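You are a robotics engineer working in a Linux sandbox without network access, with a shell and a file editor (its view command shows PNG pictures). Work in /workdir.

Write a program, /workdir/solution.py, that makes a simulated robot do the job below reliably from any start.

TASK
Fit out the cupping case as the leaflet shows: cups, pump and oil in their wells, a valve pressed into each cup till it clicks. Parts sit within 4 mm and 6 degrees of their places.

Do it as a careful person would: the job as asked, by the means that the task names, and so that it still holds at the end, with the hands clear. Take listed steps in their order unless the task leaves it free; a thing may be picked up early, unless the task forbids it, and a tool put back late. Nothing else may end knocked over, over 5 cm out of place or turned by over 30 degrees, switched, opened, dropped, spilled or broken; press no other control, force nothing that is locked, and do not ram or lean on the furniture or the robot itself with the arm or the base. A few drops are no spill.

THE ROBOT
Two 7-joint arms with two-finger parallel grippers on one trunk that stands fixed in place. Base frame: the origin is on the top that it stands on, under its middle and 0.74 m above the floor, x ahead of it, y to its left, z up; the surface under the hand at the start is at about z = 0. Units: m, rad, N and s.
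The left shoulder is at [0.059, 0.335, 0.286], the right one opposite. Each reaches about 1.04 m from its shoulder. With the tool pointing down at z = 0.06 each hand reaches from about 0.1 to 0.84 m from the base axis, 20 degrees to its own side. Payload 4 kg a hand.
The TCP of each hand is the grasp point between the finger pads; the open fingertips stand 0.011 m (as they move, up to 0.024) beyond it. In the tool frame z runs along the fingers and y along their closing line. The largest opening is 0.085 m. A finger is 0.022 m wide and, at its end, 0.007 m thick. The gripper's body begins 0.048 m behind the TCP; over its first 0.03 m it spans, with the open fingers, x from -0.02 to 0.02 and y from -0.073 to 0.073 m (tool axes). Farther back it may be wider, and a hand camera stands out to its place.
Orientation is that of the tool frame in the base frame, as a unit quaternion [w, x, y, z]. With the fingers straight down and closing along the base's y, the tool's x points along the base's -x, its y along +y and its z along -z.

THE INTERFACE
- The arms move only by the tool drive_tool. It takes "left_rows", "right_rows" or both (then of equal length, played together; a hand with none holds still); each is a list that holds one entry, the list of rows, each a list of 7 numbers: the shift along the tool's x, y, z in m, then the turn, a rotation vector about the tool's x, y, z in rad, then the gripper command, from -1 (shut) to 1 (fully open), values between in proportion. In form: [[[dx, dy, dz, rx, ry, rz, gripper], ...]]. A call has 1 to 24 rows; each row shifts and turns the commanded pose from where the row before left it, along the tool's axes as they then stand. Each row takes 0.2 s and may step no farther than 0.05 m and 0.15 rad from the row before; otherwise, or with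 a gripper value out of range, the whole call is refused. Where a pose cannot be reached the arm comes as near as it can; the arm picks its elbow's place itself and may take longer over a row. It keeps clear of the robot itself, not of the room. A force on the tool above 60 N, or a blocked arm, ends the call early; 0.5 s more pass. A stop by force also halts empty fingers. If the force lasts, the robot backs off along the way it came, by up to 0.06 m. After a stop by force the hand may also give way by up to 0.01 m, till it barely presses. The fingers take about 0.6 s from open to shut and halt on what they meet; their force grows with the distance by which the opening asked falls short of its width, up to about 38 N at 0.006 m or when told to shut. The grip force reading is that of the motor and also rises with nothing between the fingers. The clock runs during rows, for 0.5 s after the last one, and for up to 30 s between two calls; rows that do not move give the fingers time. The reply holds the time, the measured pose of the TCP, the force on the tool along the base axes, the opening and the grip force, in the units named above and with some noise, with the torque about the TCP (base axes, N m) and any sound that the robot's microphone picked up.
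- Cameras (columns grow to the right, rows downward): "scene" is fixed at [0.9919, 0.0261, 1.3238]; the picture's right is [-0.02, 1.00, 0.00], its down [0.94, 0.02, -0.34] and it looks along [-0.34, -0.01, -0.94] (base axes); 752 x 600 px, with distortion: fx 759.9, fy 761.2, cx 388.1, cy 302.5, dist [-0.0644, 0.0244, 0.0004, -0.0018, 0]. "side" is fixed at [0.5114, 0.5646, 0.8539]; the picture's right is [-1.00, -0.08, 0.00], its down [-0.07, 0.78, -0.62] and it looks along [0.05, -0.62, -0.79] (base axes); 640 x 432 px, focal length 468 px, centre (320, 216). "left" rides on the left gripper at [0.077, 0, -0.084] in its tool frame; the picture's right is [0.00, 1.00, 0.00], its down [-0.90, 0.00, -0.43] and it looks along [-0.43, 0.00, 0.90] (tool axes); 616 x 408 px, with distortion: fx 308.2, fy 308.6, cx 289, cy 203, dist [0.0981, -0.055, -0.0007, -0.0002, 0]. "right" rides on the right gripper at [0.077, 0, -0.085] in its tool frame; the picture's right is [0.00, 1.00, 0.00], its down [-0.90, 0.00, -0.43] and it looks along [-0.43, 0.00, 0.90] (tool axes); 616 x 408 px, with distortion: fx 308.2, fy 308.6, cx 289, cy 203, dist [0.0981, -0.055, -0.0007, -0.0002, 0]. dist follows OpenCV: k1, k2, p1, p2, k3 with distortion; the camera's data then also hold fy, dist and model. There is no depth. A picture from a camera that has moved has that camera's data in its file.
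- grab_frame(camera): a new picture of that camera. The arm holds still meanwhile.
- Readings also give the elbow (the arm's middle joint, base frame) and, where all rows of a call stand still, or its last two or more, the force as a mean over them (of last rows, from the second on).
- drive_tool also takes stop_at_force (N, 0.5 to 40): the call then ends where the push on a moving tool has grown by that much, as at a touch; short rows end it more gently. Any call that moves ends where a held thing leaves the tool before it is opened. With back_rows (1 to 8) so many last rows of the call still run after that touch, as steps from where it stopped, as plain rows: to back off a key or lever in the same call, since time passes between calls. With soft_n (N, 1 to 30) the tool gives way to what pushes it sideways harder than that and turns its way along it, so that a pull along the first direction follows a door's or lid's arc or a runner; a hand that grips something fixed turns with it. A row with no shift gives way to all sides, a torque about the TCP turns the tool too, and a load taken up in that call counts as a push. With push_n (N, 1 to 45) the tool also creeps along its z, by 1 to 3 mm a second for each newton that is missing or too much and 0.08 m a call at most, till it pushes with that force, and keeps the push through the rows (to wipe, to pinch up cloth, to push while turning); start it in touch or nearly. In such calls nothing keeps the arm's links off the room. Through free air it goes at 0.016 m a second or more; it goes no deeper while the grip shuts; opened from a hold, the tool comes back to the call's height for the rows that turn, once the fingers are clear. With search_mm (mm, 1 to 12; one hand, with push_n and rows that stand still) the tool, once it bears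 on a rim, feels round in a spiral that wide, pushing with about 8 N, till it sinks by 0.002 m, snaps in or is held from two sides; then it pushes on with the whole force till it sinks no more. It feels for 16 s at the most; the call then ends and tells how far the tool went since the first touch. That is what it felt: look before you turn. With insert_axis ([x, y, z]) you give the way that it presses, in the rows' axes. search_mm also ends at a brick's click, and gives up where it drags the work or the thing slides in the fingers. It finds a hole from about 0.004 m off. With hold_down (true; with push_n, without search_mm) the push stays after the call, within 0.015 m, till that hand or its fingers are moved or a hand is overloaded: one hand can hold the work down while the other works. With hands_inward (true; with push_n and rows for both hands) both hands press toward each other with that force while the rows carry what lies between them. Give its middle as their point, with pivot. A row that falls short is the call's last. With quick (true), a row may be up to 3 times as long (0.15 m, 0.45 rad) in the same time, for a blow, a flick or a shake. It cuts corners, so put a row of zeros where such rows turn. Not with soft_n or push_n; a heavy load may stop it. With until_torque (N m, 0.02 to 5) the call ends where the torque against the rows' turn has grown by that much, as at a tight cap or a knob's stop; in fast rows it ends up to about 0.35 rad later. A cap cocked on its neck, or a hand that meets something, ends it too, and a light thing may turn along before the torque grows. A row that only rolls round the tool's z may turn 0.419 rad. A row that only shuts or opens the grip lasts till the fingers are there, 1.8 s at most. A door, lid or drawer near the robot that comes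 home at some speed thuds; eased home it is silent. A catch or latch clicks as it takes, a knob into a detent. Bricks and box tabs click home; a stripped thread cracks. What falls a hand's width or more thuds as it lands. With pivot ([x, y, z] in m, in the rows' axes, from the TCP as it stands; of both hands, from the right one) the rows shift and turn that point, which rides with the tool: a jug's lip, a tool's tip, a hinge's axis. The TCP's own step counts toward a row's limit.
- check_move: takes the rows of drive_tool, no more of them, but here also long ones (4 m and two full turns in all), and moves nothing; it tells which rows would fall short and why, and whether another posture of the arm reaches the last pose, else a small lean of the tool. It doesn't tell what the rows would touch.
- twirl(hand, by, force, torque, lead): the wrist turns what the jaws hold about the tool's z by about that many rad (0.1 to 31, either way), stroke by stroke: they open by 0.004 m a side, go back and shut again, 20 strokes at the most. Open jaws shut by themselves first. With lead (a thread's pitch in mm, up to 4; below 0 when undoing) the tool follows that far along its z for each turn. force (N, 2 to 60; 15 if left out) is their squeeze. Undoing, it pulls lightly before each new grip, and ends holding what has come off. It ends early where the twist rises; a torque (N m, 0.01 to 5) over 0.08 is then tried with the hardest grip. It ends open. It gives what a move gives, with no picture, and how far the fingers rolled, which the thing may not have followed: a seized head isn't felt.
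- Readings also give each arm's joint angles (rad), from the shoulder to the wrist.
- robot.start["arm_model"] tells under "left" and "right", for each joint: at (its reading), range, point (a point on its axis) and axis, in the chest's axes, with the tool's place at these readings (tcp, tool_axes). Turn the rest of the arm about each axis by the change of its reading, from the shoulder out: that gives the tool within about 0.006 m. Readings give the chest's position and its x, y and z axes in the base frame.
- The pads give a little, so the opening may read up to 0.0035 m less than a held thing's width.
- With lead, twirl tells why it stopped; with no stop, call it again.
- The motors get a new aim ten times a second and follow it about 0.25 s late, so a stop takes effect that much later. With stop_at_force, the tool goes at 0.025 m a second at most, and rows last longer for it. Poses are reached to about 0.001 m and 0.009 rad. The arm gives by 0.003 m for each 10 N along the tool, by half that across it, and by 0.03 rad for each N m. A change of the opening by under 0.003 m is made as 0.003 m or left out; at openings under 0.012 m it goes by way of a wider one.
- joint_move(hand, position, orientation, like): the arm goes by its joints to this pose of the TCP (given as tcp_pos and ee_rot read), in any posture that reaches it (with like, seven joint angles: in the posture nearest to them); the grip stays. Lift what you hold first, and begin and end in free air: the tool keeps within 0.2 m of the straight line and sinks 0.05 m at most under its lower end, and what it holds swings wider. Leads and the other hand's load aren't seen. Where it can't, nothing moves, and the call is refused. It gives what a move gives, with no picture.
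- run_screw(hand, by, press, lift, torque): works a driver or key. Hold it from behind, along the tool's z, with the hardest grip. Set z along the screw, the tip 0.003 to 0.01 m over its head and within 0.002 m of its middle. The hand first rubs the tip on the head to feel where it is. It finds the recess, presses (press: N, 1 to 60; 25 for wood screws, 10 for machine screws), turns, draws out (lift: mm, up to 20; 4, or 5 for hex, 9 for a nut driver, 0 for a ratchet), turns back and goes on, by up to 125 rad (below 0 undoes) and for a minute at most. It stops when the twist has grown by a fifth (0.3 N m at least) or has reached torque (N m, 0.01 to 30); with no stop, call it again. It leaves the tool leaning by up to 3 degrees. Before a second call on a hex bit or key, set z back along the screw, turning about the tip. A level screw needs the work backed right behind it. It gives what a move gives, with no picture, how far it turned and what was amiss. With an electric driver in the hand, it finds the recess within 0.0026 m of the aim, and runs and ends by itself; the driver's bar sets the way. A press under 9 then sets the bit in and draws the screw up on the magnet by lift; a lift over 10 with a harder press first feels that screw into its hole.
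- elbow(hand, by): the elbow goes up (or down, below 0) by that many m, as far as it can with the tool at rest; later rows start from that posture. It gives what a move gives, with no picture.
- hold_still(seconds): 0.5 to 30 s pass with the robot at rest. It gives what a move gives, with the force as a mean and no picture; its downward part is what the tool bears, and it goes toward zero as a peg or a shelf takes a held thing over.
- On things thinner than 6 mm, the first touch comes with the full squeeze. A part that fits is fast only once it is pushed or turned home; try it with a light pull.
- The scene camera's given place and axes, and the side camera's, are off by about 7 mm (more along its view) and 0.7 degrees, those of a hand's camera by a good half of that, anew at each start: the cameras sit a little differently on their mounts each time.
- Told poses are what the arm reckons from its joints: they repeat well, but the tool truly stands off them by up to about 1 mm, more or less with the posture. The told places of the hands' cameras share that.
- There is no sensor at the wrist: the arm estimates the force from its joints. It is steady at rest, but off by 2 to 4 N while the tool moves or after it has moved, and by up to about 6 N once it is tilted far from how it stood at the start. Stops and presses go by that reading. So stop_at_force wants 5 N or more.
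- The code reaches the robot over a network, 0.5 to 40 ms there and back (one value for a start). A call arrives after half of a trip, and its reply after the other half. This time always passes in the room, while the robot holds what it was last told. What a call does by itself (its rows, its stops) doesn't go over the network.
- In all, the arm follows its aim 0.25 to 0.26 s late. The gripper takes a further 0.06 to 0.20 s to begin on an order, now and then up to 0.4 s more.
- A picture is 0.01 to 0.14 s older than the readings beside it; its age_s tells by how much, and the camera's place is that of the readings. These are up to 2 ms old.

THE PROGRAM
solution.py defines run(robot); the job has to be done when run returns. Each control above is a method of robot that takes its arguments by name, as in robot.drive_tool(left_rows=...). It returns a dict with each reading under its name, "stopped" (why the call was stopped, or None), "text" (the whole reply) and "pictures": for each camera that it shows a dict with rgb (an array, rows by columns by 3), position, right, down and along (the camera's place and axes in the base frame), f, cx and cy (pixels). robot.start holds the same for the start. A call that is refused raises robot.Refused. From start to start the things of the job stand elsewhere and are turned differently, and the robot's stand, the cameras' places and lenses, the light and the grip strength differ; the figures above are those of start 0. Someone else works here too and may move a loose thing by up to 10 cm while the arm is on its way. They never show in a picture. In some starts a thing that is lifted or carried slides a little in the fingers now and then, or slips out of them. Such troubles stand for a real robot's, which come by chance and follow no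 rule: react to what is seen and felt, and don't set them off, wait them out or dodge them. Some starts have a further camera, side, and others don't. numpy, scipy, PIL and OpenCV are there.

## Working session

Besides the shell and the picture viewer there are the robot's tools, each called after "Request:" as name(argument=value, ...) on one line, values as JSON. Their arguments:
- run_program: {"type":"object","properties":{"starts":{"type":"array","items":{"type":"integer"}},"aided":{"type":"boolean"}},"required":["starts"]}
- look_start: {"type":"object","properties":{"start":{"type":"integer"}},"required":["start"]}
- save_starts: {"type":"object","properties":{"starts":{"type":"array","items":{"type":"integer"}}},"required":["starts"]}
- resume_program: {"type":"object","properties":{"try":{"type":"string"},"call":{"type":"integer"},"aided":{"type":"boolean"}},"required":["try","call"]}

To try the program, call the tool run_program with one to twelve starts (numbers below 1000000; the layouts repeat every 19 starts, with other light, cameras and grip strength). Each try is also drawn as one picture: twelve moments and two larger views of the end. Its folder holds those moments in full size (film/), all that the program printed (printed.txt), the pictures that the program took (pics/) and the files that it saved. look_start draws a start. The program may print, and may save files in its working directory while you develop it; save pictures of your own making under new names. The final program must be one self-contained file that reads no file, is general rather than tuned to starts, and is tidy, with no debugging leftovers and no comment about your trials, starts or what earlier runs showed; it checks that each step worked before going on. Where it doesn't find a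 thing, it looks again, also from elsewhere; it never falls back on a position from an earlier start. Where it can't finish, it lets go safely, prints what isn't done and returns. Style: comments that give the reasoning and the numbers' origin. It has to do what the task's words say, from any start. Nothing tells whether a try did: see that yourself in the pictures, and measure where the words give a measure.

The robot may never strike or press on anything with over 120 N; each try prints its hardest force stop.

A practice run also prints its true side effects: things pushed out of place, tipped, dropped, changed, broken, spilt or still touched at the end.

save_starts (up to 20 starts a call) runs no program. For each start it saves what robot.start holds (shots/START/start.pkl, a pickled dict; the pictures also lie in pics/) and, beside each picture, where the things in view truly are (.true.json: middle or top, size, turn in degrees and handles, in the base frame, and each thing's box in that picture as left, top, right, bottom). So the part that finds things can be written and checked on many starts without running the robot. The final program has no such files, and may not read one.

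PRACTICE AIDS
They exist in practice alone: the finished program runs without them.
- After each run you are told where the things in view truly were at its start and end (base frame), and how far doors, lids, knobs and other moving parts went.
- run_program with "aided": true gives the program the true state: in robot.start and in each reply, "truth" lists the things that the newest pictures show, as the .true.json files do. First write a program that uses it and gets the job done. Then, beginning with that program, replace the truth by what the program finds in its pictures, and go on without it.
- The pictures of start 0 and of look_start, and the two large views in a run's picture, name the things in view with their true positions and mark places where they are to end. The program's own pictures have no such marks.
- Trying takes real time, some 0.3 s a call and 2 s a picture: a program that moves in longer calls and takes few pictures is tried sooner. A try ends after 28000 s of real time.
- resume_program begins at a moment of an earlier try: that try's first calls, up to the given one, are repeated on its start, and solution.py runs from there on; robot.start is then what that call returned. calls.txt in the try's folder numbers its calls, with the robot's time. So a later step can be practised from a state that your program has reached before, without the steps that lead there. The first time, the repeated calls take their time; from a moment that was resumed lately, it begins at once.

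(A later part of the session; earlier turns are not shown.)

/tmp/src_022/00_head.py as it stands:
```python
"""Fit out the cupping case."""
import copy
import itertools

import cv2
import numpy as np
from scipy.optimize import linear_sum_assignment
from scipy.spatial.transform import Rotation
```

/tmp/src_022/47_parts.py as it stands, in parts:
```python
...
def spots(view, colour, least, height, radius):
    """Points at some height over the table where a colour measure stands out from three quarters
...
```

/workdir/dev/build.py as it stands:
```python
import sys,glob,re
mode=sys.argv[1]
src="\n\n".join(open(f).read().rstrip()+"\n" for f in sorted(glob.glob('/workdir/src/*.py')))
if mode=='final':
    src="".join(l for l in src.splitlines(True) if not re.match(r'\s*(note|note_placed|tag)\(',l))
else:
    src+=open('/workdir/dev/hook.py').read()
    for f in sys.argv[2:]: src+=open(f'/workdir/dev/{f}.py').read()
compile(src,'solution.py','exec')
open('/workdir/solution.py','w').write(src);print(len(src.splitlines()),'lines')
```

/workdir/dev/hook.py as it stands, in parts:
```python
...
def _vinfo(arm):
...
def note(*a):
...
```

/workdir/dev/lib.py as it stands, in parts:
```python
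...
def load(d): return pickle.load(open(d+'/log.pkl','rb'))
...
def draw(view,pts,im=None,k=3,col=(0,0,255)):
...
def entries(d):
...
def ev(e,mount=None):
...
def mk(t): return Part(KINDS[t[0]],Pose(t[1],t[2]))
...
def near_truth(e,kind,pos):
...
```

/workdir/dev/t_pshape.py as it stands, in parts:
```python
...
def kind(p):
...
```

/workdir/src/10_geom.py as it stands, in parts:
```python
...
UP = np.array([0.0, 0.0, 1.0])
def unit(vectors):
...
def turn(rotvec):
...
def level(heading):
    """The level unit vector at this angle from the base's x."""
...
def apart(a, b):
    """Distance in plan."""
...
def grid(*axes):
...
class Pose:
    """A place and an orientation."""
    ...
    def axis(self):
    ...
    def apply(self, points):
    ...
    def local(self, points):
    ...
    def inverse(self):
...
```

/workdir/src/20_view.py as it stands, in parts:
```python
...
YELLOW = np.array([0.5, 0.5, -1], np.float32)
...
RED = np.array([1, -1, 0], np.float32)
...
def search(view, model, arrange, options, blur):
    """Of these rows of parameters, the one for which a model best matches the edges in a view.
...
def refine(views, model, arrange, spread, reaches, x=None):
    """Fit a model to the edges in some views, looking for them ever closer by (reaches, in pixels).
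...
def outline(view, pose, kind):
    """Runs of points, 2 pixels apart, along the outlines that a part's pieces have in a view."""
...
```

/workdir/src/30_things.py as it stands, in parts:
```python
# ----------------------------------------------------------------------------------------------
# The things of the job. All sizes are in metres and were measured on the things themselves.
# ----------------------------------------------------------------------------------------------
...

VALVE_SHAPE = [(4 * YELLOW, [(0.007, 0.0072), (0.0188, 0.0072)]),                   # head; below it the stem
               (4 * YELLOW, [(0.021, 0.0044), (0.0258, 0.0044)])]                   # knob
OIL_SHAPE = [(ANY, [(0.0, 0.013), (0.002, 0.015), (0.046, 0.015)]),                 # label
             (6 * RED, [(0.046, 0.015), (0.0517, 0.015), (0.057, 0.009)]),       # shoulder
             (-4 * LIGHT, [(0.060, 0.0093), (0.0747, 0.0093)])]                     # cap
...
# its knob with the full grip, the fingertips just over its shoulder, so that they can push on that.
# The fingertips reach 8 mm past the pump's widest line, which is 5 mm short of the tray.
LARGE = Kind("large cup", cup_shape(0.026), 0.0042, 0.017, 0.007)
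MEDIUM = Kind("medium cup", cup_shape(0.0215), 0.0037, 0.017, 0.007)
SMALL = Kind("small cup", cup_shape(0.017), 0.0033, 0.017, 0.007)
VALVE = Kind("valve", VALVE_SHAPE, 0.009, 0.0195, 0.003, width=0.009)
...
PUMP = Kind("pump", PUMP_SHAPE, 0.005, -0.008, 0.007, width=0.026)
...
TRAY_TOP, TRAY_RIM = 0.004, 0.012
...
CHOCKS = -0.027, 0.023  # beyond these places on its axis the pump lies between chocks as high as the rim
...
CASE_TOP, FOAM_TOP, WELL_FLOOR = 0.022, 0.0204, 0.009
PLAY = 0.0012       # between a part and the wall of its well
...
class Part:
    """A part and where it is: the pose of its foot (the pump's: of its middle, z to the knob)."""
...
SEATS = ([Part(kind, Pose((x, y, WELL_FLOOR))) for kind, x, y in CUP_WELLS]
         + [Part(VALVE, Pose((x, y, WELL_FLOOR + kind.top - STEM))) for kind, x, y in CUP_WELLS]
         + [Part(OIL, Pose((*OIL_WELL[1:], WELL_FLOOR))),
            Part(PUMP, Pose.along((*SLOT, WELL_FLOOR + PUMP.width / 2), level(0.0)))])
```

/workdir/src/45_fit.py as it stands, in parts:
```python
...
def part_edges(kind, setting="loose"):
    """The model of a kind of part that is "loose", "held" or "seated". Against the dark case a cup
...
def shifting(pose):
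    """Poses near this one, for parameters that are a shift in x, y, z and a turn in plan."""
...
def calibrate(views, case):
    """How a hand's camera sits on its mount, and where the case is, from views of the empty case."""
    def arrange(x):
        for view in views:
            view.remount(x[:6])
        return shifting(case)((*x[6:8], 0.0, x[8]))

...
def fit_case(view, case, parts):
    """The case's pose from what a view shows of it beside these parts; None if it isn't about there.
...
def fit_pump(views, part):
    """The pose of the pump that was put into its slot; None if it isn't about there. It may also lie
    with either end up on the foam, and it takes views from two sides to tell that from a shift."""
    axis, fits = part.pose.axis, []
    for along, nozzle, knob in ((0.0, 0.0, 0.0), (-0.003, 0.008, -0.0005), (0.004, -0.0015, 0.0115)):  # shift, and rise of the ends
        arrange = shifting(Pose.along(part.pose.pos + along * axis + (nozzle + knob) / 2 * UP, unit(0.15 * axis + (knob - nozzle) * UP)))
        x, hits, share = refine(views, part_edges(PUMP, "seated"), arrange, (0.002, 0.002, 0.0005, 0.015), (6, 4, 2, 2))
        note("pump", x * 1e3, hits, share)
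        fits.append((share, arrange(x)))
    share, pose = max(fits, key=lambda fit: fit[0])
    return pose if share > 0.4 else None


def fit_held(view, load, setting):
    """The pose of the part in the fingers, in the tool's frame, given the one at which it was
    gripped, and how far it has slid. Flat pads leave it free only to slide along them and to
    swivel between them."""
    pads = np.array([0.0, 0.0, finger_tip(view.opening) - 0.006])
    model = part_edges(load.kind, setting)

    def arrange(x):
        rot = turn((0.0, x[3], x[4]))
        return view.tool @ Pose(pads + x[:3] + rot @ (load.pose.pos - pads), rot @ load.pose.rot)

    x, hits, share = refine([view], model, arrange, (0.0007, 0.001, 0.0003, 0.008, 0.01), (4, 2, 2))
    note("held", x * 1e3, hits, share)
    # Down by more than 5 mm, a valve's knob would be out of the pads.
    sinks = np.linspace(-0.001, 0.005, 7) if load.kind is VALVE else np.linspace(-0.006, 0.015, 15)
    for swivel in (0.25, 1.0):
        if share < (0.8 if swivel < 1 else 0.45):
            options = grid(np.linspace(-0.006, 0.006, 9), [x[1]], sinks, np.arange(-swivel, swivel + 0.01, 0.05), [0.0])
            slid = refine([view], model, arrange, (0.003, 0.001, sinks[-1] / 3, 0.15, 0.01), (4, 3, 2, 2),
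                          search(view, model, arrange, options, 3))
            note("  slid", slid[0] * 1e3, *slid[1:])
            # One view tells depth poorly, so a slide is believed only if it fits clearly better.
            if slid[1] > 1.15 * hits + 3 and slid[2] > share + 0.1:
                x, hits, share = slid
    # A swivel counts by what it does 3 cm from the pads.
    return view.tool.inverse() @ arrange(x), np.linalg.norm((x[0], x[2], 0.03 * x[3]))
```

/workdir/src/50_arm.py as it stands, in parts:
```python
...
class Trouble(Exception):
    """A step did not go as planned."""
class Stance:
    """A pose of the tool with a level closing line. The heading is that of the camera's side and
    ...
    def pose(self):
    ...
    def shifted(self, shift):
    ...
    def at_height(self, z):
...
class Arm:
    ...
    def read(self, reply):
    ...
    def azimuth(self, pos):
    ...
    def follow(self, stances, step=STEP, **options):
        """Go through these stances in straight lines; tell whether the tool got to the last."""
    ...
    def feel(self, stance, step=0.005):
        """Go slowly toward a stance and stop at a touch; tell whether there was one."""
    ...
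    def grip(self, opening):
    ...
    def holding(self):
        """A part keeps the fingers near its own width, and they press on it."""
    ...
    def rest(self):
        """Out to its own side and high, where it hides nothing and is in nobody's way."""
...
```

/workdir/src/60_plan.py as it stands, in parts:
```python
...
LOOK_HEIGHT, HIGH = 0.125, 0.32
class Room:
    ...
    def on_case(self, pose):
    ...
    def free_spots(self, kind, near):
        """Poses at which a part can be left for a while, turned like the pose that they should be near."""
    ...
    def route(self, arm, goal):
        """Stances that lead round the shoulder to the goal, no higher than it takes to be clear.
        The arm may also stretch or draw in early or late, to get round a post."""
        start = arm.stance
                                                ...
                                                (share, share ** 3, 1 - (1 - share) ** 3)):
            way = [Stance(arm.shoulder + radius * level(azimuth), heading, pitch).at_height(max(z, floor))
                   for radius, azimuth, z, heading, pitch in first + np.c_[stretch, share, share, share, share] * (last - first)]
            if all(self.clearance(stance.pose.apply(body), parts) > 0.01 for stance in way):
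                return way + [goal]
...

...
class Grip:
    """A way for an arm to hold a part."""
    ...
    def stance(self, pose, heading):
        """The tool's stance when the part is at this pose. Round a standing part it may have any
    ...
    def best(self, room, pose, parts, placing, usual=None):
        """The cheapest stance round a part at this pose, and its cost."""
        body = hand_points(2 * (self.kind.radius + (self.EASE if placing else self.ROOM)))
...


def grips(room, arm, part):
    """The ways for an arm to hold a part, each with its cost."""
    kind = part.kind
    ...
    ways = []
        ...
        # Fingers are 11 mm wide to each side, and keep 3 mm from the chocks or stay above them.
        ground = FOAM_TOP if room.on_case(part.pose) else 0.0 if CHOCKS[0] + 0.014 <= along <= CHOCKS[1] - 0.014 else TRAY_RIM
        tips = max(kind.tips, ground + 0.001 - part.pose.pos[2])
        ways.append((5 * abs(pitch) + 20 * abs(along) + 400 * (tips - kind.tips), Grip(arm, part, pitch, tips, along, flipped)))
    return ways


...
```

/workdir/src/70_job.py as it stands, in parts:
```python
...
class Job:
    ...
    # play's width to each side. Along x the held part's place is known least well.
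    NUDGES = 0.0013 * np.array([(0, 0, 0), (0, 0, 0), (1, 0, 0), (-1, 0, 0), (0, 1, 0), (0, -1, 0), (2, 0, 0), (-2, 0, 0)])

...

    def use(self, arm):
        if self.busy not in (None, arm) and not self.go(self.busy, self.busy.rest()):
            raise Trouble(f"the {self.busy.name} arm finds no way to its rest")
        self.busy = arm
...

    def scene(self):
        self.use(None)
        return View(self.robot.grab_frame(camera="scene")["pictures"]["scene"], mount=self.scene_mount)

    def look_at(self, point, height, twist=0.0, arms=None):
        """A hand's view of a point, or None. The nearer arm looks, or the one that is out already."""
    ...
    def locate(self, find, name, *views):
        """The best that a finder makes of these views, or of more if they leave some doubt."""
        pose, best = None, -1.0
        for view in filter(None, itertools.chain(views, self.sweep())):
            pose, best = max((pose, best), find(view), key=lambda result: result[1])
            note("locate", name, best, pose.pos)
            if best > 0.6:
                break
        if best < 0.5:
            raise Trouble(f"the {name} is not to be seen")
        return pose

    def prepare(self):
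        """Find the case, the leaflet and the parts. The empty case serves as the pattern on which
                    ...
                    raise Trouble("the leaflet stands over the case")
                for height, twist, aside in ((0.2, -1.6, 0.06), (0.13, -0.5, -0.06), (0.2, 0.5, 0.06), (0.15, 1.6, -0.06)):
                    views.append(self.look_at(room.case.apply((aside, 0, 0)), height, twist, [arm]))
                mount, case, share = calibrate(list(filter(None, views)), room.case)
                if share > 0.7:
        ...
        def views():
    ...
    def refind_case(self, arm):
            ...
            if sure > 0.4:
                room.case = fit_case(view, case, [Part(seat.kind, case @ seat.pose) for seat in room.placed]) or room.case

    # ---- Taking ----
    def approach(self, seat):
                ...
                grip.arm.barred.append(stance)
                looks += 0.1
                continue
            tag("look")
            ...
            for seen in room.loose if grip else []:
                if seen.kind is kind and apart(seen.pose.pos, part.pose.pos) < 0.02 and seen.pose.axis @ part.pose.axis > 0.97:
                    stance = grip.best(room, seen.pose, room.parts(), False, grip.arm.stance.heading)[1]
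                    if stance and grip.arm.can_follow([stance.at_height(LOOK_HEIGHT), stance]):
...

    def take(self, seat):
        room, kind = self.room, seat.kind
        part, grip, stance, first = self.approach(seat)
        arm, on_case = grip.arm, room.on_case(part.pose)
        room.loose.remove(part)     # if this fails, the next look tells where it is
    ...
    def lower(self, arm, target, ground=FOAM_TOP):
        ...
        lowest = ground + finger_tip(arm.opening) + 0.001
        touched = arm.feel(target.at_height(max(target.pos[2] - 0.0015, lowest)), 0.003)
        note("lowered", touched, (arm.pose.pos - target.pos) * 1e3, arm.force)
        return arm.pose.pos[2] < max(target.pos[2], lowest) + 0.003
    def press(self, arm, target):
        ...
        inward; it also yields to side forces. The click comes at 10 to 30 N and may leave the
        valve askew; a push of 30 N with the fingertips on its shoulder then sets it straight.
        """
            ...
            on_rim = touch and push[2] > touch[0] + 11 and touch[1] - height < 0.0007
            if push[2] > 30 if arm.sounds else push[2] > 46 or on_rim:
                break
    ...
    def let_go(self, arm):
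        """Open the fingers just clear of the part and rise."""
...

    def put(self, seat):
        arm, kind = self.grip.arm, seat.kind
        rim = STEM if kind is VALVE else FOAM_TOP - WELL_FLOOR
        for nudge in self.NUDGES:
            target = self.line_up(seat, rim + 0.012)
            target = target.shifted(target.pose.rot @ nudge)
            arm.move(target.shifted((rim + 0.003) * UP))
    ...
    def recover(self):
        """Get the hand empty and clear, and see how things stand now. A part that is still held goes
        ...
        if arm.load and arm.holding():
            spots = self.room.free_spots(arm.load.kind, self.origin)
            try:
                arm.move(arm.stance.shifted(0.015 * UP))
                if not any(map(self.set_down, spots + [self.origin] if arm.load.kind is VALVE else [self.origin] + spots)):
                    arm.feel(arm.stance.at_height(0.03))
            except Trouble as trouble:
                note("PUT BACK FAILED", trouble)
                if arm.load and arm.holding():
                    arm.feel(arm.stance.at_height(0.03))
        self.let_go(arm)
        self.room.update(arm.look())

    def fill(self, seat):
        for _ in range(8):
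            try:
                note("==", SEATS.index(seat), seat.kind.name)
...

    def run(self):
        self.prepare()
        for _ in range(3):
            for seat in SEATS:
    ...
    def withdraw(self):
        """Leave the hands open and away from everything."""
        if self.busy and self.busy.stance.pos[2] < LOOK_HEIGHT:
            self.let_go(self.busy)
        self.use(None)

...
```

```bash
cd /workdir && python3 - <<'E'
import glob,re,collections
rows=[]
for f in sorted(glob.glob('/workdir/runs/02[0247]*/out.txt')):
    cur=None;P=[]
    for l in open(f):
        m=re.search(r'== (\d+)',l)
        if m: cur=int(m.group(1));P=[]
        m=re.search(r'press (\S+) F\[(.*?)\] (\[.*?\]) v(\d+)/(\d+)',l)
        if m: P.append((float(m[1]),[float(x) for x in m[2].split()],'snap' in m[3],int(m[5])))
        if 'grip ' in l: tw=l.split()[-1]
        if ' placed' in l and 'tilt' in l and cur is not None and 6<=cur<12:
            t=int(re.search(r'tilt (\d+)',l).group(1)); s=[p for p in P if p[2]]
            rows.append((s[0][3],t,f.split('/')[-2],cur,tw,[(p[3],int(p[1][2])) for p in P[P.index(s[0])-1:]],s[-1][1][:2])); cur=None
print(sorted(collections.Counter((r[0],r[1]) for r in rows).items()))
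for r in rows:
    if r[1]>=1 or r[0]>=6: print(r)
E
```

```text
[((0, 0), 118), ((1, 0), 53), ((2, 0), 14), ((3, 0), 9), ((3, 2), 1), ((4, 1), 2), ((4, 2), 1), ((4, 3), 2), ((5, 4), 1), ((6, 3), 1), ((7, 0), 2)]
(4, 3, '022_start121', 8, '-1.2', [(4, 18), (4, 22), (3, 32)], [-2.0, -2.0])
(3, 2, '022_start127', 9, '-1.2', [(3, 16), (3, 35)], [-0.0, -0.0])
(4, 3, '022_start130', 10, '-0.6', [(3, 18), (4, 22), (3, 33)], [-0.0, -2.0])
(4, 2, '027_start132', 8, '-1.2', [(5, 24), (4, 28), (3, 37)], [-2.0, -1.0])
(7, 0, '027_start137', 7, '-0.6', [(8, 20), (7, 23), (0, 29), (0, 38)], [-2.0, -2.0])
(4, 1, '027_start137', 9, '-1.2', [(5, 14), (4, 16), (4, 24), (2, 31)], [-3.0, -3.0])
(5, 4, '027_start138', 10, '-1.2', [(4, 18), (5, 20), (4, 31)], [-1.0, -1.0])
(6, 3, '027_start138', 11, '-1.2', [(4, 18), (6, 20), (4, 30)], [-3.0, -2.0])
(4, 1, '027_start140', 6, '-0.8', [(3, 17), (4, 21), (1, 32)], [-3.0, -1.0])
(7, 0, '027_start145', 9, '-1.2', [(4, 19), (7, 20), (3, 28), (0, 36)], [0.0, -2.0])
```

```bash
cd /workdir && cat runs/02[0247]*/out.txt | grep " press " | sed 's/.*F\[//; s/\].*//' | awk '{print int($3)}' | sort -n | tail -12 | tr '\n' ' '; cat > dev/xp.py <<'E'
RES = ('027_start138', 300, 13)
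def _jrun(self):
    self.prepare(); arm = self.busy; arm.asked = 0.0
    target = arm.stance.shifted(-0.010 * UP)
    arm.sounds.clear()
    idle, inward, yielded = arm.force, -level(arm.azimuth(target.pos)), np.zeros(3)
    for depth in np.arange(-0.005, 0.046, 0.005):
        give = max(0.0, arm.pose.pos[2] - arm.stance.pos[2]) + 0.003 * (depth > -0.004)
        arm.follow([target.shifted(-depth * UP + 0.3 * give * inward + yielded)], 0.0025)
        push, height = arm.force - idle, arm.pose.pos[2] - target.pos[2]
        note("  press %.1f F%s" % (height * 1e3, push.round(0)), arm.sounds, _vinfo(arm), arm.pose.pos * 1e3)
        if push[2] > 42: break
        yielded += 0.0003 * push * (1, 1, 0)
    arm.follow([Stance(arm.pose.pos, target.heading, target.pitch).shifted(0.001 * UP)], 0.008)
    note(_vinfo(arm))
    arm.grip(0.021); note(_vinfo(arm))
    self.let_go(arm); note(_vinfo(arm))
Job.run = _jrun
Job.withdraw = lambda self: None
E
python3 dev/build.py dev watch resume xp
```

```text
38 38 38 38 38 38 38 38 38 38 39 40 1761 lines
```

Request:
resume_program(try="027_start138", call=300, aided=true)

```text
start 138: the program ran to its end; ended at 334 s after 11 calls; force stops 0; side effects: none; picture: runs/028_start138/film.png
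truly, at the start (base frame, m): cupping case middle [0.409, -0.015, 0.011], turned -115.0 degrees; large vacuum cup middle [0.526, -0.222, 0.033], turned 136.0 degrees; large vacuum cup middle [0.695, -0.163, 0.033], turned 136.0 degrees; medium vacuum cup middle [0.583, -0.278, 0.033], turned 136.0 degrees; medium vacuum cup middle [0.582, -0.164, 0.033], turned 136.0 degrees; small vacuum cup middle [0.639, -0.22, 0.033], turned 136.0 degrees; small vacuum cup middle [0.637, -0.107, 0.033], turned 136.0 degrees; hand pump middle [0.149, 0.173, 0.017], turned -138.0 degrees; glide oil bottle middle [0.138, 0.082, 0.042], turned -136.0 degrees; cup valve middle [0.318, 0.211, 0.018], turned 132.0 degrees; cup valve middle [0.284, 0.182, 0.018], turned 132.0 degrees; cup valve middle [0.285, 0.249, 0.018], turned 132.0 degrees; cup valve middle [0.251, 0.219, 0.018], turned 132.0 degrees; cup valve middle [0.251, 0.286, 0.018], turned 132.0 degrees; cup valve middle [0.218, 0.256, 0.018], turned 132.0 degrees; leaflet middle [0.179, -0.207, 0.133], turned 132.0 degrees
truly, at the end (base frame, m): cupping case middle [0.409, -0.015, 0.011], turned -115.0 degrees; large vacuum cup middle [0.509, 0.043, 0.038], turned 141.0 degrees; large vacuum cup middle [0.442, 0.074, 0.038], turned 133.0 degrees; medium vacuum cup middle [0.409, 0.003, 0.038], turned 163.0 degrees; medium vacuum cup middle [0.476, -0.028, 0.038], turned 155.0 degrees; small vacuum cup middle [0.445, -0.094, 0.038], turned 133.0 degrees; small vacuum cup middle [0.379, -0.062, 0.038], turned -160.0 degrees; hand pump middle [0.149, 0.173, 0.017], turned -138.0 degrees; glide oil bottle middle [0.138, 0.082, 0.042], turned -136.0 degrees; cup valve middle [0.409, 0.003, 0.073], turned 134.0 degrees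; cup valve middle [0.476, -0.028, 0.073], turned 136.0 degrees; cup valve middle [0.446, -0.094, 0.073], turned 127.0 degrees; cup valve middle [0.442, 0.074, 0.073], turned 131.0 degrees; cup valve middle [0.251, 0.286, 0.018], turned 132.0 degrees; cup valve middle [0.509, 0.043, 0.073], turned 131.0 degrees; cup tray middle [0.61, -0.192, 0.006], turned 136.0 degrees
Not in place: valve, valve, oil, pump
```

```bash
cd /workdir && grep -v CHANGE runs/028*/out.txt | cut -c1-130
```

```text
[301 323]   press 6.8 F[-0.  1.  4.] [] v80/4 c0 [446.4 -93.3 110.1]
[302 324]   press 5.3 F[ 0.  0. 12.] [] v78/4 c0 [446.  -93.6 108.6]
[303 325]   press 3.7 F[ 1.  1. 17.] [] v77/5 c0 [446.2 -93.4 107. ]
[304 326]   press 0.3 F[ 1.  0. 19.] ['snap'] v74/5 c0 [446.3 -93.2 103.6]
[305 327]   press 0.1 F[-2. -1. 30.] ['snap'] v74/5 c0 [446.6 -93.  103.4]
[306 328]   press -0.4 F[-3. -2. 37.] ['snap'] v73/2 c0 [445.4 -93.7 102.9]
[307 329]   press -0.8 F[-4. -2. 47.] ['snap'] v73/0 c0 [445.  -93.8 102.5]
[308 331] v73/0 c0
[309 332] v73/0 c0
[311 334] v73/0 c0
[311 334] END real 23 s, cpu 1 s
```

```bash
cd /workdir && python3 - <<'E'
s=open('src/70_job.py').read()
s=s.replace("if push[2] > 30 if arm.sounds else","if push[2] > 35 if arm.sounds else")
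s=s.replace("a push of 30 N with the fingertips","a push of 35 N with the fingertips")
s=s.replace('''            if best > 0.6:
                break
        if best < 0.5:
            raise Trouble(f"the {name} is not to be seen")
        return pose''','''            if best > 0.6:
                return pose
        raise Trouble(f"the {name} is not to be seen")''')
s=s.replace('''        """The best that a finder makes of these views, or of more if they leave some doubt."""
        pose, best = None, -1.0
''','''        """What a finder makes of the first view that leaves no doubt: in plain sight a thing rates
        over 0.7, other things up to 0.5."""
''')
s=s.replace('''            pose, best = max((pose, best), find(view), key=lambda result: result[1])
            note("locate", name, best, pose.pos)
            if best > 0.6:''','''            pose, sure = find(view)
            note("locate", name, sure, pose.pos)
            if sure > 0.6:''')
open('src/70_job.py','w').write(s)
E
cat > dev/t_held.py <<'E'
import sys; sys.path.insert(0,'/workdir/dev')
from lib import *
import lib
rows=[]
for d in sorted(sum((glob.glob('runs/%s_*'%a) for a in sys.argv[1:]),[])):
    try: L=entries(d)
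    except Exception: continue
    g=None
    for e in L:
        if not e['load']: g=None; continue
        if g is None: g=e['load']
        if e['tag'] not in('lifted','over','relay') or e['cam']=='scene': continue
        ld=mk(g); v=ev(e); t=near_truth(e,ld.kind,(v.tool@ld.pose).pos)
        if t is None: continue
        mid=np.array([0,0,0 if ld.kind is PUMP else ld.kind.top/2])
        true=v.tool.local(t.t['centre']); moved=true-ld.pose.apply(mid)
        r,sl=fit_held(v,ld,'loose' if e['tag']!='over' else 'held')
        err=(true-r.apply(mid))*1e3; est=np.degrees(np.arcsin((v.tool@r).axis[2]) if ld.kind is PUMP else np.arccos(min(1,(v.tool@r).axis[2])))
        dt=abs(est) if ld.kind is PUMP else abs(est-t.t['tilt'])
        rows.append((ld.kind.name,np.abs(err).max(),dt))
        if np.abs(moved).max()>0.0032 or np.abs(err).max()>2.6 or dt>3 or sl>ld.kind.slack*0.7: print(d[5:],e['n'],e['tag'],ld.kind.name,'moved',(moved*1e3).round(1),'err',err.round(1),'tilt',t.t['tilt'],'est %.0f slide %.1f'%(est,sl*1e3))
print(len(rows))
E
(python3 dev/t_held.py 022 024 > /tmp/h0.txt & python3 dev/t_held.py 027 > /tmp/h1.txt; wait); cat /tmp/h0.txt /tmp/h1.txt | head -50
```

```text
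022_start120 55 over large cup moved [ 1.3  0.1 -3.3] err [1.1 0.3 0.6] tilt 1 est 1 slide 4.0
022_start122 138 over small cup moved [3.9 0.2 8.3] err [ 2.3  1.  -0.9] tilt 48 est 33 slide 19.7
022_start122 144 over small cup moved [3.8 0.5 9. ] err [2.  0.3 1.1] tilt 40 est 31 slide 22.4
022_start122 150 over small cup moved [3.4 0.3 7.5] err [-2.8  0.6 -4.9] tilt 52 est 1 slide 13.9
022_start122 156 over small cup moved [ 3.5 -0.4  8. ] err [-4.1  0.8 -2.8] tilt 51 est 1 slide 13.2
022_start122 162 over small cup moved [3.7 0.4 7.2] err [-3.6  1.5 -3.6] tilt 53 est 0 slide 13.0
022_start122 168 over small cup moved [3.2 0.8 7.1] err [2.8 1.  7.1] tilt 53 est 0 slide 0.4
022_start122 175 relay small cup moved [ 3.2 -0.4  6.8] err [ 1.6 -0.2 -0.2] tilt 56 est 21 slide 13.4
022_start122 201 over small cup moved [ 1.5  0.5 -4.3] err [ 1.6  1.1 -0.4] tilt 0 est 1 slide 3.9
022_start126 53 over large cup moved [-0.   0.2  3.3] err [-0.  -1.1 -0.1] tilt 1 est 1 slide 3.4
022_start126 306 over valve moved [-1.8 -0.5  0.9] err [-1.1 -1.1  0.9] tilt 4 est 0 slide 0.7
281
027_start135 122 over medium cup moved [-0.1 -1.  -4.7] err [-0.  -0.6  0.2] tilt 1 est 1 slide 4.9
027_start140 349 lifted oil moved [-1.3  0.8 22.1] err [-1.4 -0.7  4.3] tilt 1 est 8 slide 18.3
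027_start140 353 relay oil moved [-0.9  1.3 22.5] err [-1.3  0.1  5.1] tilt 8 est 0 slide 18.0
312
```

```bash
cd /workdir && python3 - <<'E'
s=open('src/45_fit.py').read()
s=s.replace('''    # Down by more than 5 mm, a valve's knob would be out of the pads.
    sinks = np.linspace(-0.001, 0.005, 7) if load.kind is VALVE else np.linspace(-0.006, 0.015, 15)
''','''    # Any farther down, the pads would no longer hold it.
    sinks = np.arange(-0.001, 0.0055, 0.001) if load.kind is VALVE else np.arange(-0.006, 0.03, 0.0015)
''')
s=s.replace("(0.003, 0.001, sinks[-1] / 3, 0.15, 0.01)","(0.003, 0.001, sinks[-1] / 3, 0.6 * swivel, 0.01)")
open('src/45_fit.py','w').write(s)
E
(python3 dev/t_held.py 022 024 > /tmp/h0.txt & python3 dev/t_held.py 027 > /tmp/h1.txt; wait); cat /tmp/h0.txt /tmp/h1.txt | head -50
```

```text
022_start120 55 over large cup moved [ 1.3  0.1 -3.3] err [1.  0.3 0.6] tilt 1 est 1 slide 4.0
022_start122 138 over small cup moved [3.9 0.2 8.3] err [ -2.9   1.7 -20.4] tilt 48 est 12 slide 29.8
022_start122 144 over small cup moved [3.8 0.5 9. ] err [3.7 0.2 9. ] tilt 40 est 8 slide 0.1
022_start122 150 over small cup moved [3.4 0.3 7.5] err [  0.1   1.3 -20.4] tilt 52 est 6 slide 28.2
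022_start122 156 over small cup moved [ 3.5 -0.4  8. ] err [ -8.4  -0.2 -11.4] tilt 51 est 17 slide 23.5
022_start122 162 over small cup moved [3.7 0.4 7.2] err [4.  0.4 7.3] tilt 53 est 0 slide 0.4
022_start122 168 over small cup moved [3.2 0.8 7.1] err [2.8 1.  7.1] tilt 53 est 0 slide 0.4
022_start122 175 relay small cup moved [ 3.2 -0.4  6.8] err [ 1.8 -0.3 -0.3] tilt 56 est 55 slide 29.4
022_start122 201 over small cup moved [ 1.5  0.5 -4.3] err [ 1.6  1.1 -0.4] tilt 0 est 1 slide 3.9
022_start126 53 over large cup moved [-0.   0.2  3.3] err [ 0.  -1.1 -0.2] tilt 1 est 1 slide 3.4
022_start126 306 over valve moved [-1.8 -0.5  0.9] err [-1.1 -1.1  0.9] tilt 4 est 0 slide 0.7
281
027_start135 122 over medium cup moved [-0.1 -1.  -4.7] err [-0.1 -0.6  0.3] tilt 1 est 1 slide 5.0
027_start140 349 lifted oil moved [-1.3  0.8 22.1] err [-1.1 -0.8  3.8] tilt 1 est 8 slide 18.9
027_start140 353 relay oil moved [-0.9  1.3 22.5] err [-0.6 -0.3  3.9] tilt 8 est 1 slide 19.2
312
```

```bash
cd /workdir && cat > /tmp/a.py <<'E'
import sys; sys.path.insert(0,'/workdir/dev')
from lib import *
ims=[]
for run,ns in (('027_start140',(349,374)),('022_start122',(138,162))):
  L=entries(run)
  for e in L:
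    if e['n'] in ns:
        v=ev(e); ld=mk(e['load']); t=near_truth(e,ld.kind,e['p'])
        pose=Pose(np.array(t.t['centre'])-ld.kind.top/2*UP) if t.t['tilt']<5 else v.tool@fit_held(v,ld,'held')[0]
        pts=np.vstack([r[0] for r in outline(v,pose,ld.kind)])
        im=draw(v,pose.apply(pts),k=2)
        ims.append(im[160:,400:800])
cv2.imwrite('/workdir/v/a.png',np.hstack(ims[-4:]))
E
python3 /tmp/a.py
```

```text
(no output)
```

View /workdir/v/a.png

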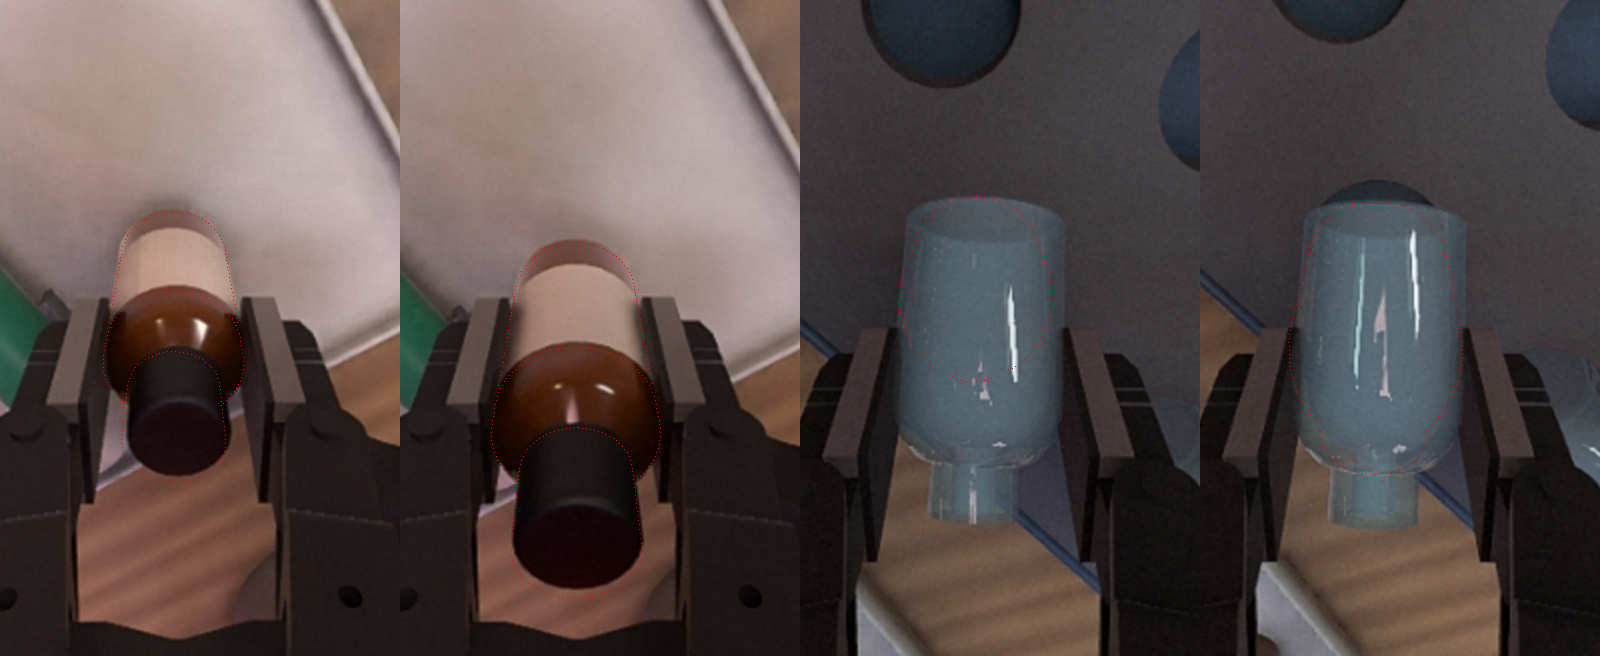

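```bash
cd /workdir && python3 - <<'E'
s=open('src/45_fit.py').read()
a=s.index("    def arrange(x):\n        rot = turn((0.0, x[3], x[4]))")
s=s[:a]+'''    def swivelled(by):
        def arrange(x):
            rot = turn((0.0, by + x[3], x[4]))
            return view.tool @ Pose(pads + rot @ (load.pose.pos + x[:3] - pads), rot @ load.pose.rot)
        return arrange

    x, hits, share = refine([view], model, swivelled(0.0), (0.0007, 0.001, 0.0003, 0.008, 0.01), (4, 2, 2))
    note("held", x * 1e3, hits, share)
    # Any farther down, the pads would no longer hold it.
    sinks = np.arange(-0.001, 0.0055, 0.001) if load.kind is VALVE else np.arange(-0.006, 0.03, 0.0015)
    options = grid(np.linspace(-0.006, 0.006, 9), [x[1]], sinks, [0.0], [0.0])
    for swivel in sorted(np.linspace(-1, 1, 17), key=abs):
        if share < (0.8 if abs(swivel) < 0.3 else 0.6):
            arrange = swivelled(swivel)
            slid = refine([view], model, arrange, (0.003, 0.001, sinks[-1] / 3, 0.04, 0.01), (4, 3, 2, 2),
                          search(view, model, arrange, options, 3))
            # One view tells depth poorly, so a slide is believed only if it fits clearly better.
            if slid[1] > 1.15 * hits + 3 and slid[2] > share + 0.1:
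                x, hits, share = slid[0] + (0, 0, 0, swivel, 0), *slid[1:]
                note("  slid", x * 1e3, hits, share)
    # A swivel counts by what it does 3 cm from the pads.
    return view.tool.inverse() @ swivelled(0.0)(x), np.linalg.norm((x[0], x[2], 0.03 * x[3]))
'''
open('src/45_fit.py','w').write(s)
E
time (python3 dev/t_held.py 022 024 > /tmp/h0.txt & python3 dev/t_held.py 027 020 > /tmp/h1.txt; wait); cat /tmp/h0.txt /tmp/h1.txt | head -50
```

```text
022_start120 55 over large cup moved [ 1.3  0.1 -3.3] err [1.1 0.3 0.6] tilt 1 est 1 slide 4.0
022_start122 138 over small cup moved [3.9 0.2 8.3] err [ 2.3  0.2 -0.8] tilt 48 est 46 slide 26.0
022_start122 144 over small cup moved [3.8 0.5 9. ] err [2.  0.2 1. ] tilt 40 est 34 slide 23.7
022_start122 150 over small cup moved [3.4 0.3 7.5] err [ 2.2  0.7 -0.8] tilt 52 est 51 slide 27.8
022_start122 156 over small cup moved [ 3.5 -0.4  8. ] err [ 1.8 -0.1  0.1] tilt 51 est 49 slide 27.5
022_start122 162 over small cup moved [3.7 0.4 7.2] err [ 2.1  0.6 -0.8] tilt 53 est 51 slide 28.1
022_start122 168 over small cup moved [3.2 0.8 7.1] err [ 1.8  1.1 -0.8] tilt 53 est 51 slide 28.0
022_start122 175 relay small cup moved [ 3.2 -0.4  6.8] err [ 2.2 -0.1 -0.7] tilt 56 est 53 slide 28.4
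022_start122 201 over small cup moved [ 1.5  0.5 -4.3] err [ 1.6  1.1 -0.4] tilt 0 est 1 slide 3.9
022_start126 53 over large cup moved [-0.   0.2  3.3] err [ 0.  -1.2 -0.2] tilt 1 est 1 slide 3.4
022_start126 306 over valve moved [-1.8 -0.5  0.9] err [-1.1 -1.1  0.9] tilt 4 est 0 slide 0.7
281
020_start112 369 over pump moved [ 3.4  0.2 -2.5] err [-0.4  0.9  0.2] tilt 5 est 0 slide 4.7
027_start135 122 over medium cup moved [-0.1 -1.  -4.7] err [-0.1 -0.6  0.3] tilt 1 est 1 slide 5.0
027_start140 349 lifted oil moved [-1.3  0.8 22.1] err [-0.7 -0.8 -0.6] tilt 1 est 1 slide 22.7
027_start140 353 relay oil moved [-0.9  1.3 22.5] err [-0.3 -0.2 -0.4] tilt 8 est 8 slide 23.0
426
real	0m22.938s
user	0m40.302s
sys	0m0.446s
```

```bash
cd /workdir
cp -r src /tmp/src_028; cat src/40_find.py; python3 dev/build.py final; awk 'length>120{print FILENAME": "FNR": "length}' src/*.py; python3 -m pyflakes solution.py 2>&1 | head; grep -n "note\|tag(" solution.py
```

```text
# ----------------------------------------------------------------------------------------------
# Finding the case and the leaflet anywhere on the table
# ----------------------------------------------------------------------------------------------

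def blurred(view, colour, size):
    """One colour measure of a view, smoothed over about that size at the table's distance."""
    return cv2.GaussianBlur(view.log @ colour, (0, 0), size * view.focal[0] / view.pos[2])


def likeness(view, image, points, pattern, places):
    """For each place (x, y, yaw) of a pattern of points, its correlation with the picture.
    What is out of sight counts against the place only mildly."""
    result = []
    for some in np.array_split(places, len(places) // 2000 + 1):
        cos, sin = np.cos(some[:, 2:]), np.sin(some[:, 2:])
        x, y, z = points.T
        pixels = view.project(np.stack([some[:, :1] + cos * x - sin * y, some[:, 1:2] + sin * x + cos * y,
                                        np.broadcast_to(z, (len(some), len(z)))], -1))
        seen = view.sample(view.free, pixels, cv2.INTER_NEAREST) > 0
        count = seen.sum(1, keepdims=True) + 1e-6
        a, b = ((values - (values * seen).sum(1, keepdims=True) / count) * seen
                for values in (view.sample(image, pixels), pattern))
        floor = 0.03 ** 2 * count[:, 0]  # so that the grain of a plain surface doesn't correlate
        result.append((a * b).sum(1) / np.sqrt(((a * a).sum(1) + floor) * (b * b).sum(1) + 1e-9)
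                      * np.sqrt(seen.mean(1)))
    return np.concatenate(result)


def climb(rate, places, step):
    """From each of these places go uphill in ever smaller steps; give the best and its rating."""
    around = grid(*[(-1, 0, 1)] * 3) * step
    for scale in (1, 1, 0.5, 0.5, 0.25, 0.25, 0.12, 0.12, 0.06):
        options = places[:, None] + scale * around
        ratings = rate(options.reshape(-1, 3)).reshape(len(places), -1)
        places = options[np.arange(len(places)), ratings.argmax(1)]
    best = ratings.max(1).argmax()
    return Pose.flat(*places[best]), ratings[best].max()


def table_places(view, step, yaws):
    """Places within the arms' reach that a view shows."""
    xy = grid(np.arange(0.0, 0.9, step), np.arange(-0.7, 0.7, step))
    xy = xy[view.sees(np.c_[xy, np.zeros(len(xy))]) | view.sees(np.c_[xy, np.full(len(xy), 0.1)])]
    return np.c_[np.repeat(xy, len(yaws), 0), np.tile(yaws, len(xy))]


def well_depths(xy):
    """How far points of the case's top lie inside the nearest well or the slot."""
    wells = [kind.radius + PLAY - np.hypot(*(xy - (x, y)).T) for kind, x, y in CUP_WELLS + [OIL_WELL]]
    return np.max(wells + [(SLOT_HALF - np.abs(xy - SLOT)).min(1)], 0)


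def find_case(view):
    """The case's pose to about a centimetre, and how sure that is (0 to 1). The case is a bluish
    rectangle on the wood; its bluer wells tell which way round it lies."""
    edge = grid(np.linspace(-0.165, 0.165, 10), np.linspace(-0.13, 0.13, 8))
    edge_pattern = (np.abs(edge) < CASE_HALF).all(1).astype(float)
    top = grid(np.linspace(-0.132, 0.132, 29), np.linspace(-0.098, 0.098, 22))
    top_pattern = np.clip(well_depths(top) / 0.006, -1, 1)
    edge, top = np.c_[edge, np.full(len(edge), 0.011)], np.c_[top, np.full(len(top), 0.015)]
    coarse, fine = blurred(view, BLUE, 0.008), blurred(view, BLUE, 0.003)
    places = table_places(view, 0.02, np.arange(0, np.pi, np.pi / 15))
    places = places[np.argsort(-likeness(view, coarse, edge, edge_pattern, places))[:25]]
    return climb(lambda options: 0.3 * likeness(view, coarse, edge, edge_pattern, options)
                 + 0.7 * likeness(view, fine, top, top_pattern, options),
                 np.vstack([places, places + (0, 0, np.pi)]), (0.01, 0.01, 0.09))


def find_leaflet(view):
    """The leaflet's pose and how sure that is. It shows three rows of three drawings on white;
    the first and the last two are the darkest."""
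    across, up = grid(np.linspace(-0.2, 0.2, 19), np.linspace(0.04, 0.86, 12)).T
    drawings = zip(grid((0.72, 0.42, 0.155), (-0.133, 0.0, 0.133)), (2.2, 1, 1, 1, 1, 1, 1, 2.2, 2.2))
    pattern = -sum(shade * np.exp(-((across - y) / 0.046) ** 4 - ((up - z) / 0.095) ** 4) for (z, y), shade in drawings)
    points = np.c_[LEAFLET_HALF[0] - LEAFLET_RUN * up, across, LEAFLET_TOP * up]
    image = blurred(view, LIGHT, 0.006)
    places = table_places(view, 0.025, np.arange(0, 2 * np.pi, np.pi / 15))
    places = places[np.argsort(-likeness(view, image, points[::2], pattern[::2], places))[:30]]
    return climb(lambda options: likeness(view, image, points, pattern, options), places, (0.012, 0.012, 0.1))
1577 lines
src/45_fit.py: 104: 132
src/45_fit.py: 105: 137
src/60_plan.py: 82: 129
src/60_plan.py: 160: 126
src/60_plan.py: 162: 128
src/70_job.py: 8: 123
src/70_job.py: 99: 123
src/70_job.py: 137: 122
src/70_job.py: 161: 127
src/70_job.py: 370: 123
python3.13: No module named pyflakes
```

```bash
cd /workdir && python3 - <<'E'
def sub(f,*pairs):
    s=open('src/'+f).read()
    for a,b in pairs:
        assert a in s,(f,a)
        s=s.replace(a,b,1)
    open('src/'+f,'w').write(s)
sub('00_head.py',('"""Fit out the cupping case."""','''"""Fit out the cupping case in the leaflet's order: cups, valves, oil, pump.

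Everything is found in the pictures by fitting the outlines of known shapes to edges. The wells
leave about a millimetre of play, less than the cameras are off, so each hand's camera is first set
right on the empty case, and a held part is measured in the same picture as its place. One arm works
at a time. Each step is checked; after a mishap the part is put back and taken anew.

Units are metres, radians and newtons, in the base frame unless a comment says otherwise.
"""'''))
sub('30_things.py',
('''             (6 * RED, [(0.046, 0.015), (0.0517, 0.015), (0.057, 0.009)]),       # shoulder''','''             (6 * RED, [(0.046, 0.015), (0.0517, 0.015), (0.057, 0.009)]),          # shoulder'''),
('''VALVE_SHAPE = [(4 * YELLOW, [(0.007, 0.0072), (0.0188, 0.0072)]),                   # head; below it the stem''','''VALVE_SHAPE = [(4 * YELLOW, [(0.007, 0.0072), (0.0188, 0.0072)]),                   # head, on a stem'''),
('''# The fingertips reach 8 mm past the pump's widest line, which is 5 mm short of the tray.
''','''# The fingertips reach 8 mm past the pump's widest line, which is 5 mm short of the tray.
# The slack is what leaves the pads on the straight part of a side, or on a valve's 7 mm knob.
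'''),
("# The things of the job. All sizes are in metres and were measured on the things themselves.","# The things of the job, with their sizes as measured on them"))
sub('45_fit.py',
('''    axis, fits = part.pose.axis, []
    for along, nozzle, knob in ((0.0, 0.0, 0.0), (-0.003, 0.008, -0.0005), (0.004, -0.0015, 0.0115)):  # shift, and rise of the ends
        arrange = shifting(Pose.along(part.pose.pos + along * axis + (nozzle + knob) / 2 * UP, unit(0.15 * axis + (knob - nozzle) * UP)))
        x, hits, share = refine(views, part_edges(PUMP, "seated"), arrange, (0.002, 0.002, 0.0005, 0.015), (6, 4, 2, 2))
''','''    model, axis, fits = part_edges(PUMP, "seated"), part.pose.axis, []
    # Its shift and the rise of each end: the foam is 11.4 mm high, the nozzle 4 mm thinner than the knob.
    for along, nozzle, knob in ((0.0, 0.0, 0.0), (-0.003, 0.008, -0.0005), (0.004, -0.0015, 0.0115)):
        arrange = shifting(Pose.along(part.pose.pos + along * axis + (nozzle + knob) / 2 * UP,
                                      unit(2 * PUMP.top * axis + (knob - nozzle) * UP)))
        x, hits, share = refine(views, model, arrange, (0.002, 0.002, 0.0005, 0.015), (6, 4, 2, 2))
'''))
sub('60_plan.py',
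('''            way = [Stance(arm.shoulder + radius * level(azimuth), heading, pitch).at_height(max(z, floor))
                   for radius, azimuth, z, heading, pitch in first + np.c_[stretch, share, share, share, share] * (last - first)]
''','''            steps = first + np.c_[stretch, share, share, share, share] * (last - first)
            way = [Stance(arm.shoulder + radius * level(azimuth), heading, pitch).at_height(max(z, floor))
                   for radius, azimuth, z, heading, pitch in steps]
'''),
('''        ground = FOAM_TOP if room.on_case(part.pose) else 0.0 if CHOCKS[0] + 0.014 <= along <= CHOCKS[1] - 0.014 else TRAY_RIM
        tips = max(kind.tips, ground + 0.001 - part.pose.pos[2])
        ways.append((5 * abs(pitch) + 20 * abs(along) + 400 * (tips - kind.tips), Grip(arm, part, pitch, tips, along, flipped)))
''','''        between = CHOCKS[0] + 0.014 <= along <= CHOCKS[1] - 0.014
        ground = FOAM_TOP if room.on_case(part.pose) else 0.0 if between else TRAY_RIM
        tips = max(kind.tips, ground + 0.001 - part.pose.pos[2])
        cost = 5 * abs(pitch) + 20 * abs(along) + 400 * (tips - kind.tips)
        ways.append((cost, Grip(arm, part, pitch, tips, along, flipped)))
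'''),
('''    """The ways for an arm to hold a part, each with its cost."""''','''    """The ways for an arm to hold a part, each with its cost. Upright fingers that reach well down
    its sides near its middle hold best; the other ways are for places that those can't get at."""'''),
('''        """The cheapest stance round a part at this pose, and its cost."""''','''        """The cost of the cheapest stance round a part at this pose, and that stance. Strain on the
        arm costs, and so does less than 14 mm of room round the hand, twice what things may be off."""'''))
sub('70_job.py',
('''    NUDGES = 0.0013 * np.array([(0, 0, 0), (0, 0, 0), (1, 0, 0), (-1, 0, 0), (0, 1, 0), (0, -1, 0), (2, 0, 0), (-2, 0, 0)])''',
 '''    NUDGES = PLAY * np.array([(0, 0), (0, 0), (1, 0), (-1, 0), (0, 1), (0, -1), (2, 0), (-2, 0)])'''),
("target.shifted(target.pose.rot @ nudge)","target.shifted(target.pose.rot[:, :2] @ nudge)"),
('''                for height, twist, aside in ((0.2, -1.6, 0.06), (0.13, -0.5, -0.06), (0.2, 0.5, 0.06), (0.15, 1.6, -0.06)):
                    views.append(self.look_at(room.case.apply((aside, 0, 0)), height, twist, [arm]))
''','''                # Only views at several twists and heights tell the camera's errors from the case's place.
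                for height, twist, end in ((0.2, -1.6, 1), (0.13, -0.5, -1), (0.2, 0.5, 1), (0.15, 1.6, -1)):
                    views.append(self.look_at(room.case.apply((0.06 * end, 0, 0)), height, twist, [arm]))
'''),
('''                room.case = fit_case(view, case, [Part(seat.kind, case @ seat.pose) for seat in room.placed]) or room.case
''','''                placed = [Part(seat.kind, case @ seat.pose) for seat in room.placed]
                room.case = fit_case(view, case, placed) or room.case
'''),
('''                if seen.kind is kind and apart(seen.pose.pos, part.pose.pos) < 0.02 and seen.pose.axis @ part.pose.axis > 0.97:
''','''                same = apart(seen.pose.pos, part.pose.pos) < 0.02 and seen.pose.axis @ part.pose.axis > 0.97
                if seen.kind is kind and same:
'''),
('''                looks += 0.1
''','''                looks += 0.1    # asking the robot takes far less time than a look
'''),
('''        touched = arm.feel(target.at_height(max(target.pos[2] - 0.0015, lowest)), 0.003)
        note("lowered", touched, (arm.pose.pos''','''        arm.feel(target.at_height(max(target.pos[2] - 0.0015, lowest)), 0.003)
        note("lowered", (arm.pose.pos'''),
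('''            spots = self.room.free_spots(arm.load.kind, self.origin)
''','''            spots = self.room.free_spots(arm.load.kind, self.origin)
            spots.insert(len(spots) if arm.load.kind is VALVE else 0, self.origin)
'''),
('''                if not any(map(self.set_down, spots + [self.origin] if arm.load.kind is VALVE else [self.origin] + spots)):
                    arm.feel(arm.stance.at_height(0.03))
            except Trouble as trouble:
                note("PUT BACK FAILED", trouble)
                if arm.load and arm.holding():
                    arm.feel(arm.stance.at_height(0.03))
''','''                any(map(self.set_down, spots))
            except Trouble as trouble:
                print(f"Could not put it back: {trouble}.")
            if arm.load and arm.holding():  # at the least, it is not to fall
                arm.feel(arm.stance.at_height(0.03))
'''),
('''        if self.busy and self.busy.stance.pos[2] < LOOK_HEIGHT:
            self.let_go(self.busy)
''','''        if self.busy and (self.busy.load or self.busy.stance.pos[2] < LOOK_HEIGHT):
            self.recover()
'''),
('''    def take(self, seat):
''','''    def take(self, seat):
        """Grip a part for this seat and lift it. It is measured anew just over it and with the open
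        fingers round it, since it may be moved till the last moment."""
'''),
('''    def put(self, seat):
''','''    def put(self, seat):
        """Seat the held part. If it meets the rim, it is lifted and lined up again."""
'''),
('''    def fill(self, seat):
''','''    def fill(self, seat):
        """Bring a part to a seat, by way of a free spot if no one grip suits both places."""
'''),
('''    def run(self):
''','''    def run(self):
        """Fill the seats in order, then look over the whole and make good what is amiss."""
'''),
('''    def scene(self):
''','''    def scene(self):
        """The fixed camera's view, with the arms out of its way."""
'''),
('''    def use(self, arm):
''','''    def use(self, arm):
        """Make this the arm that is out, after the other has gone back to its rest."""
'''))
E
awk 'length>120{print FILENAME": "FNR": "length}' src/*.py
cat > dev/xp.py <<'E'
# pretend that the case has been moved: falsify the believed pose just before some steps
_put = Job.put
_done = set()
def _put2(self, seat):
    k = SEATS.index(seat)
    if k in (1, 7, 12, 13) and k not in _done:
        _done.add(k); s = 1 if k % 2 else -1
        self.room.case = Pose(self.room.case.pos + (0.05 * s, 0.05, 0), turn(0.25 * s * UP) @ self.room.case.rot); note("FAKE MOVE")
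    return _put(self, seat)
Job.put = _put2
E
python3 dev/build.py dev watch xp
```

```text
1757 lines
```

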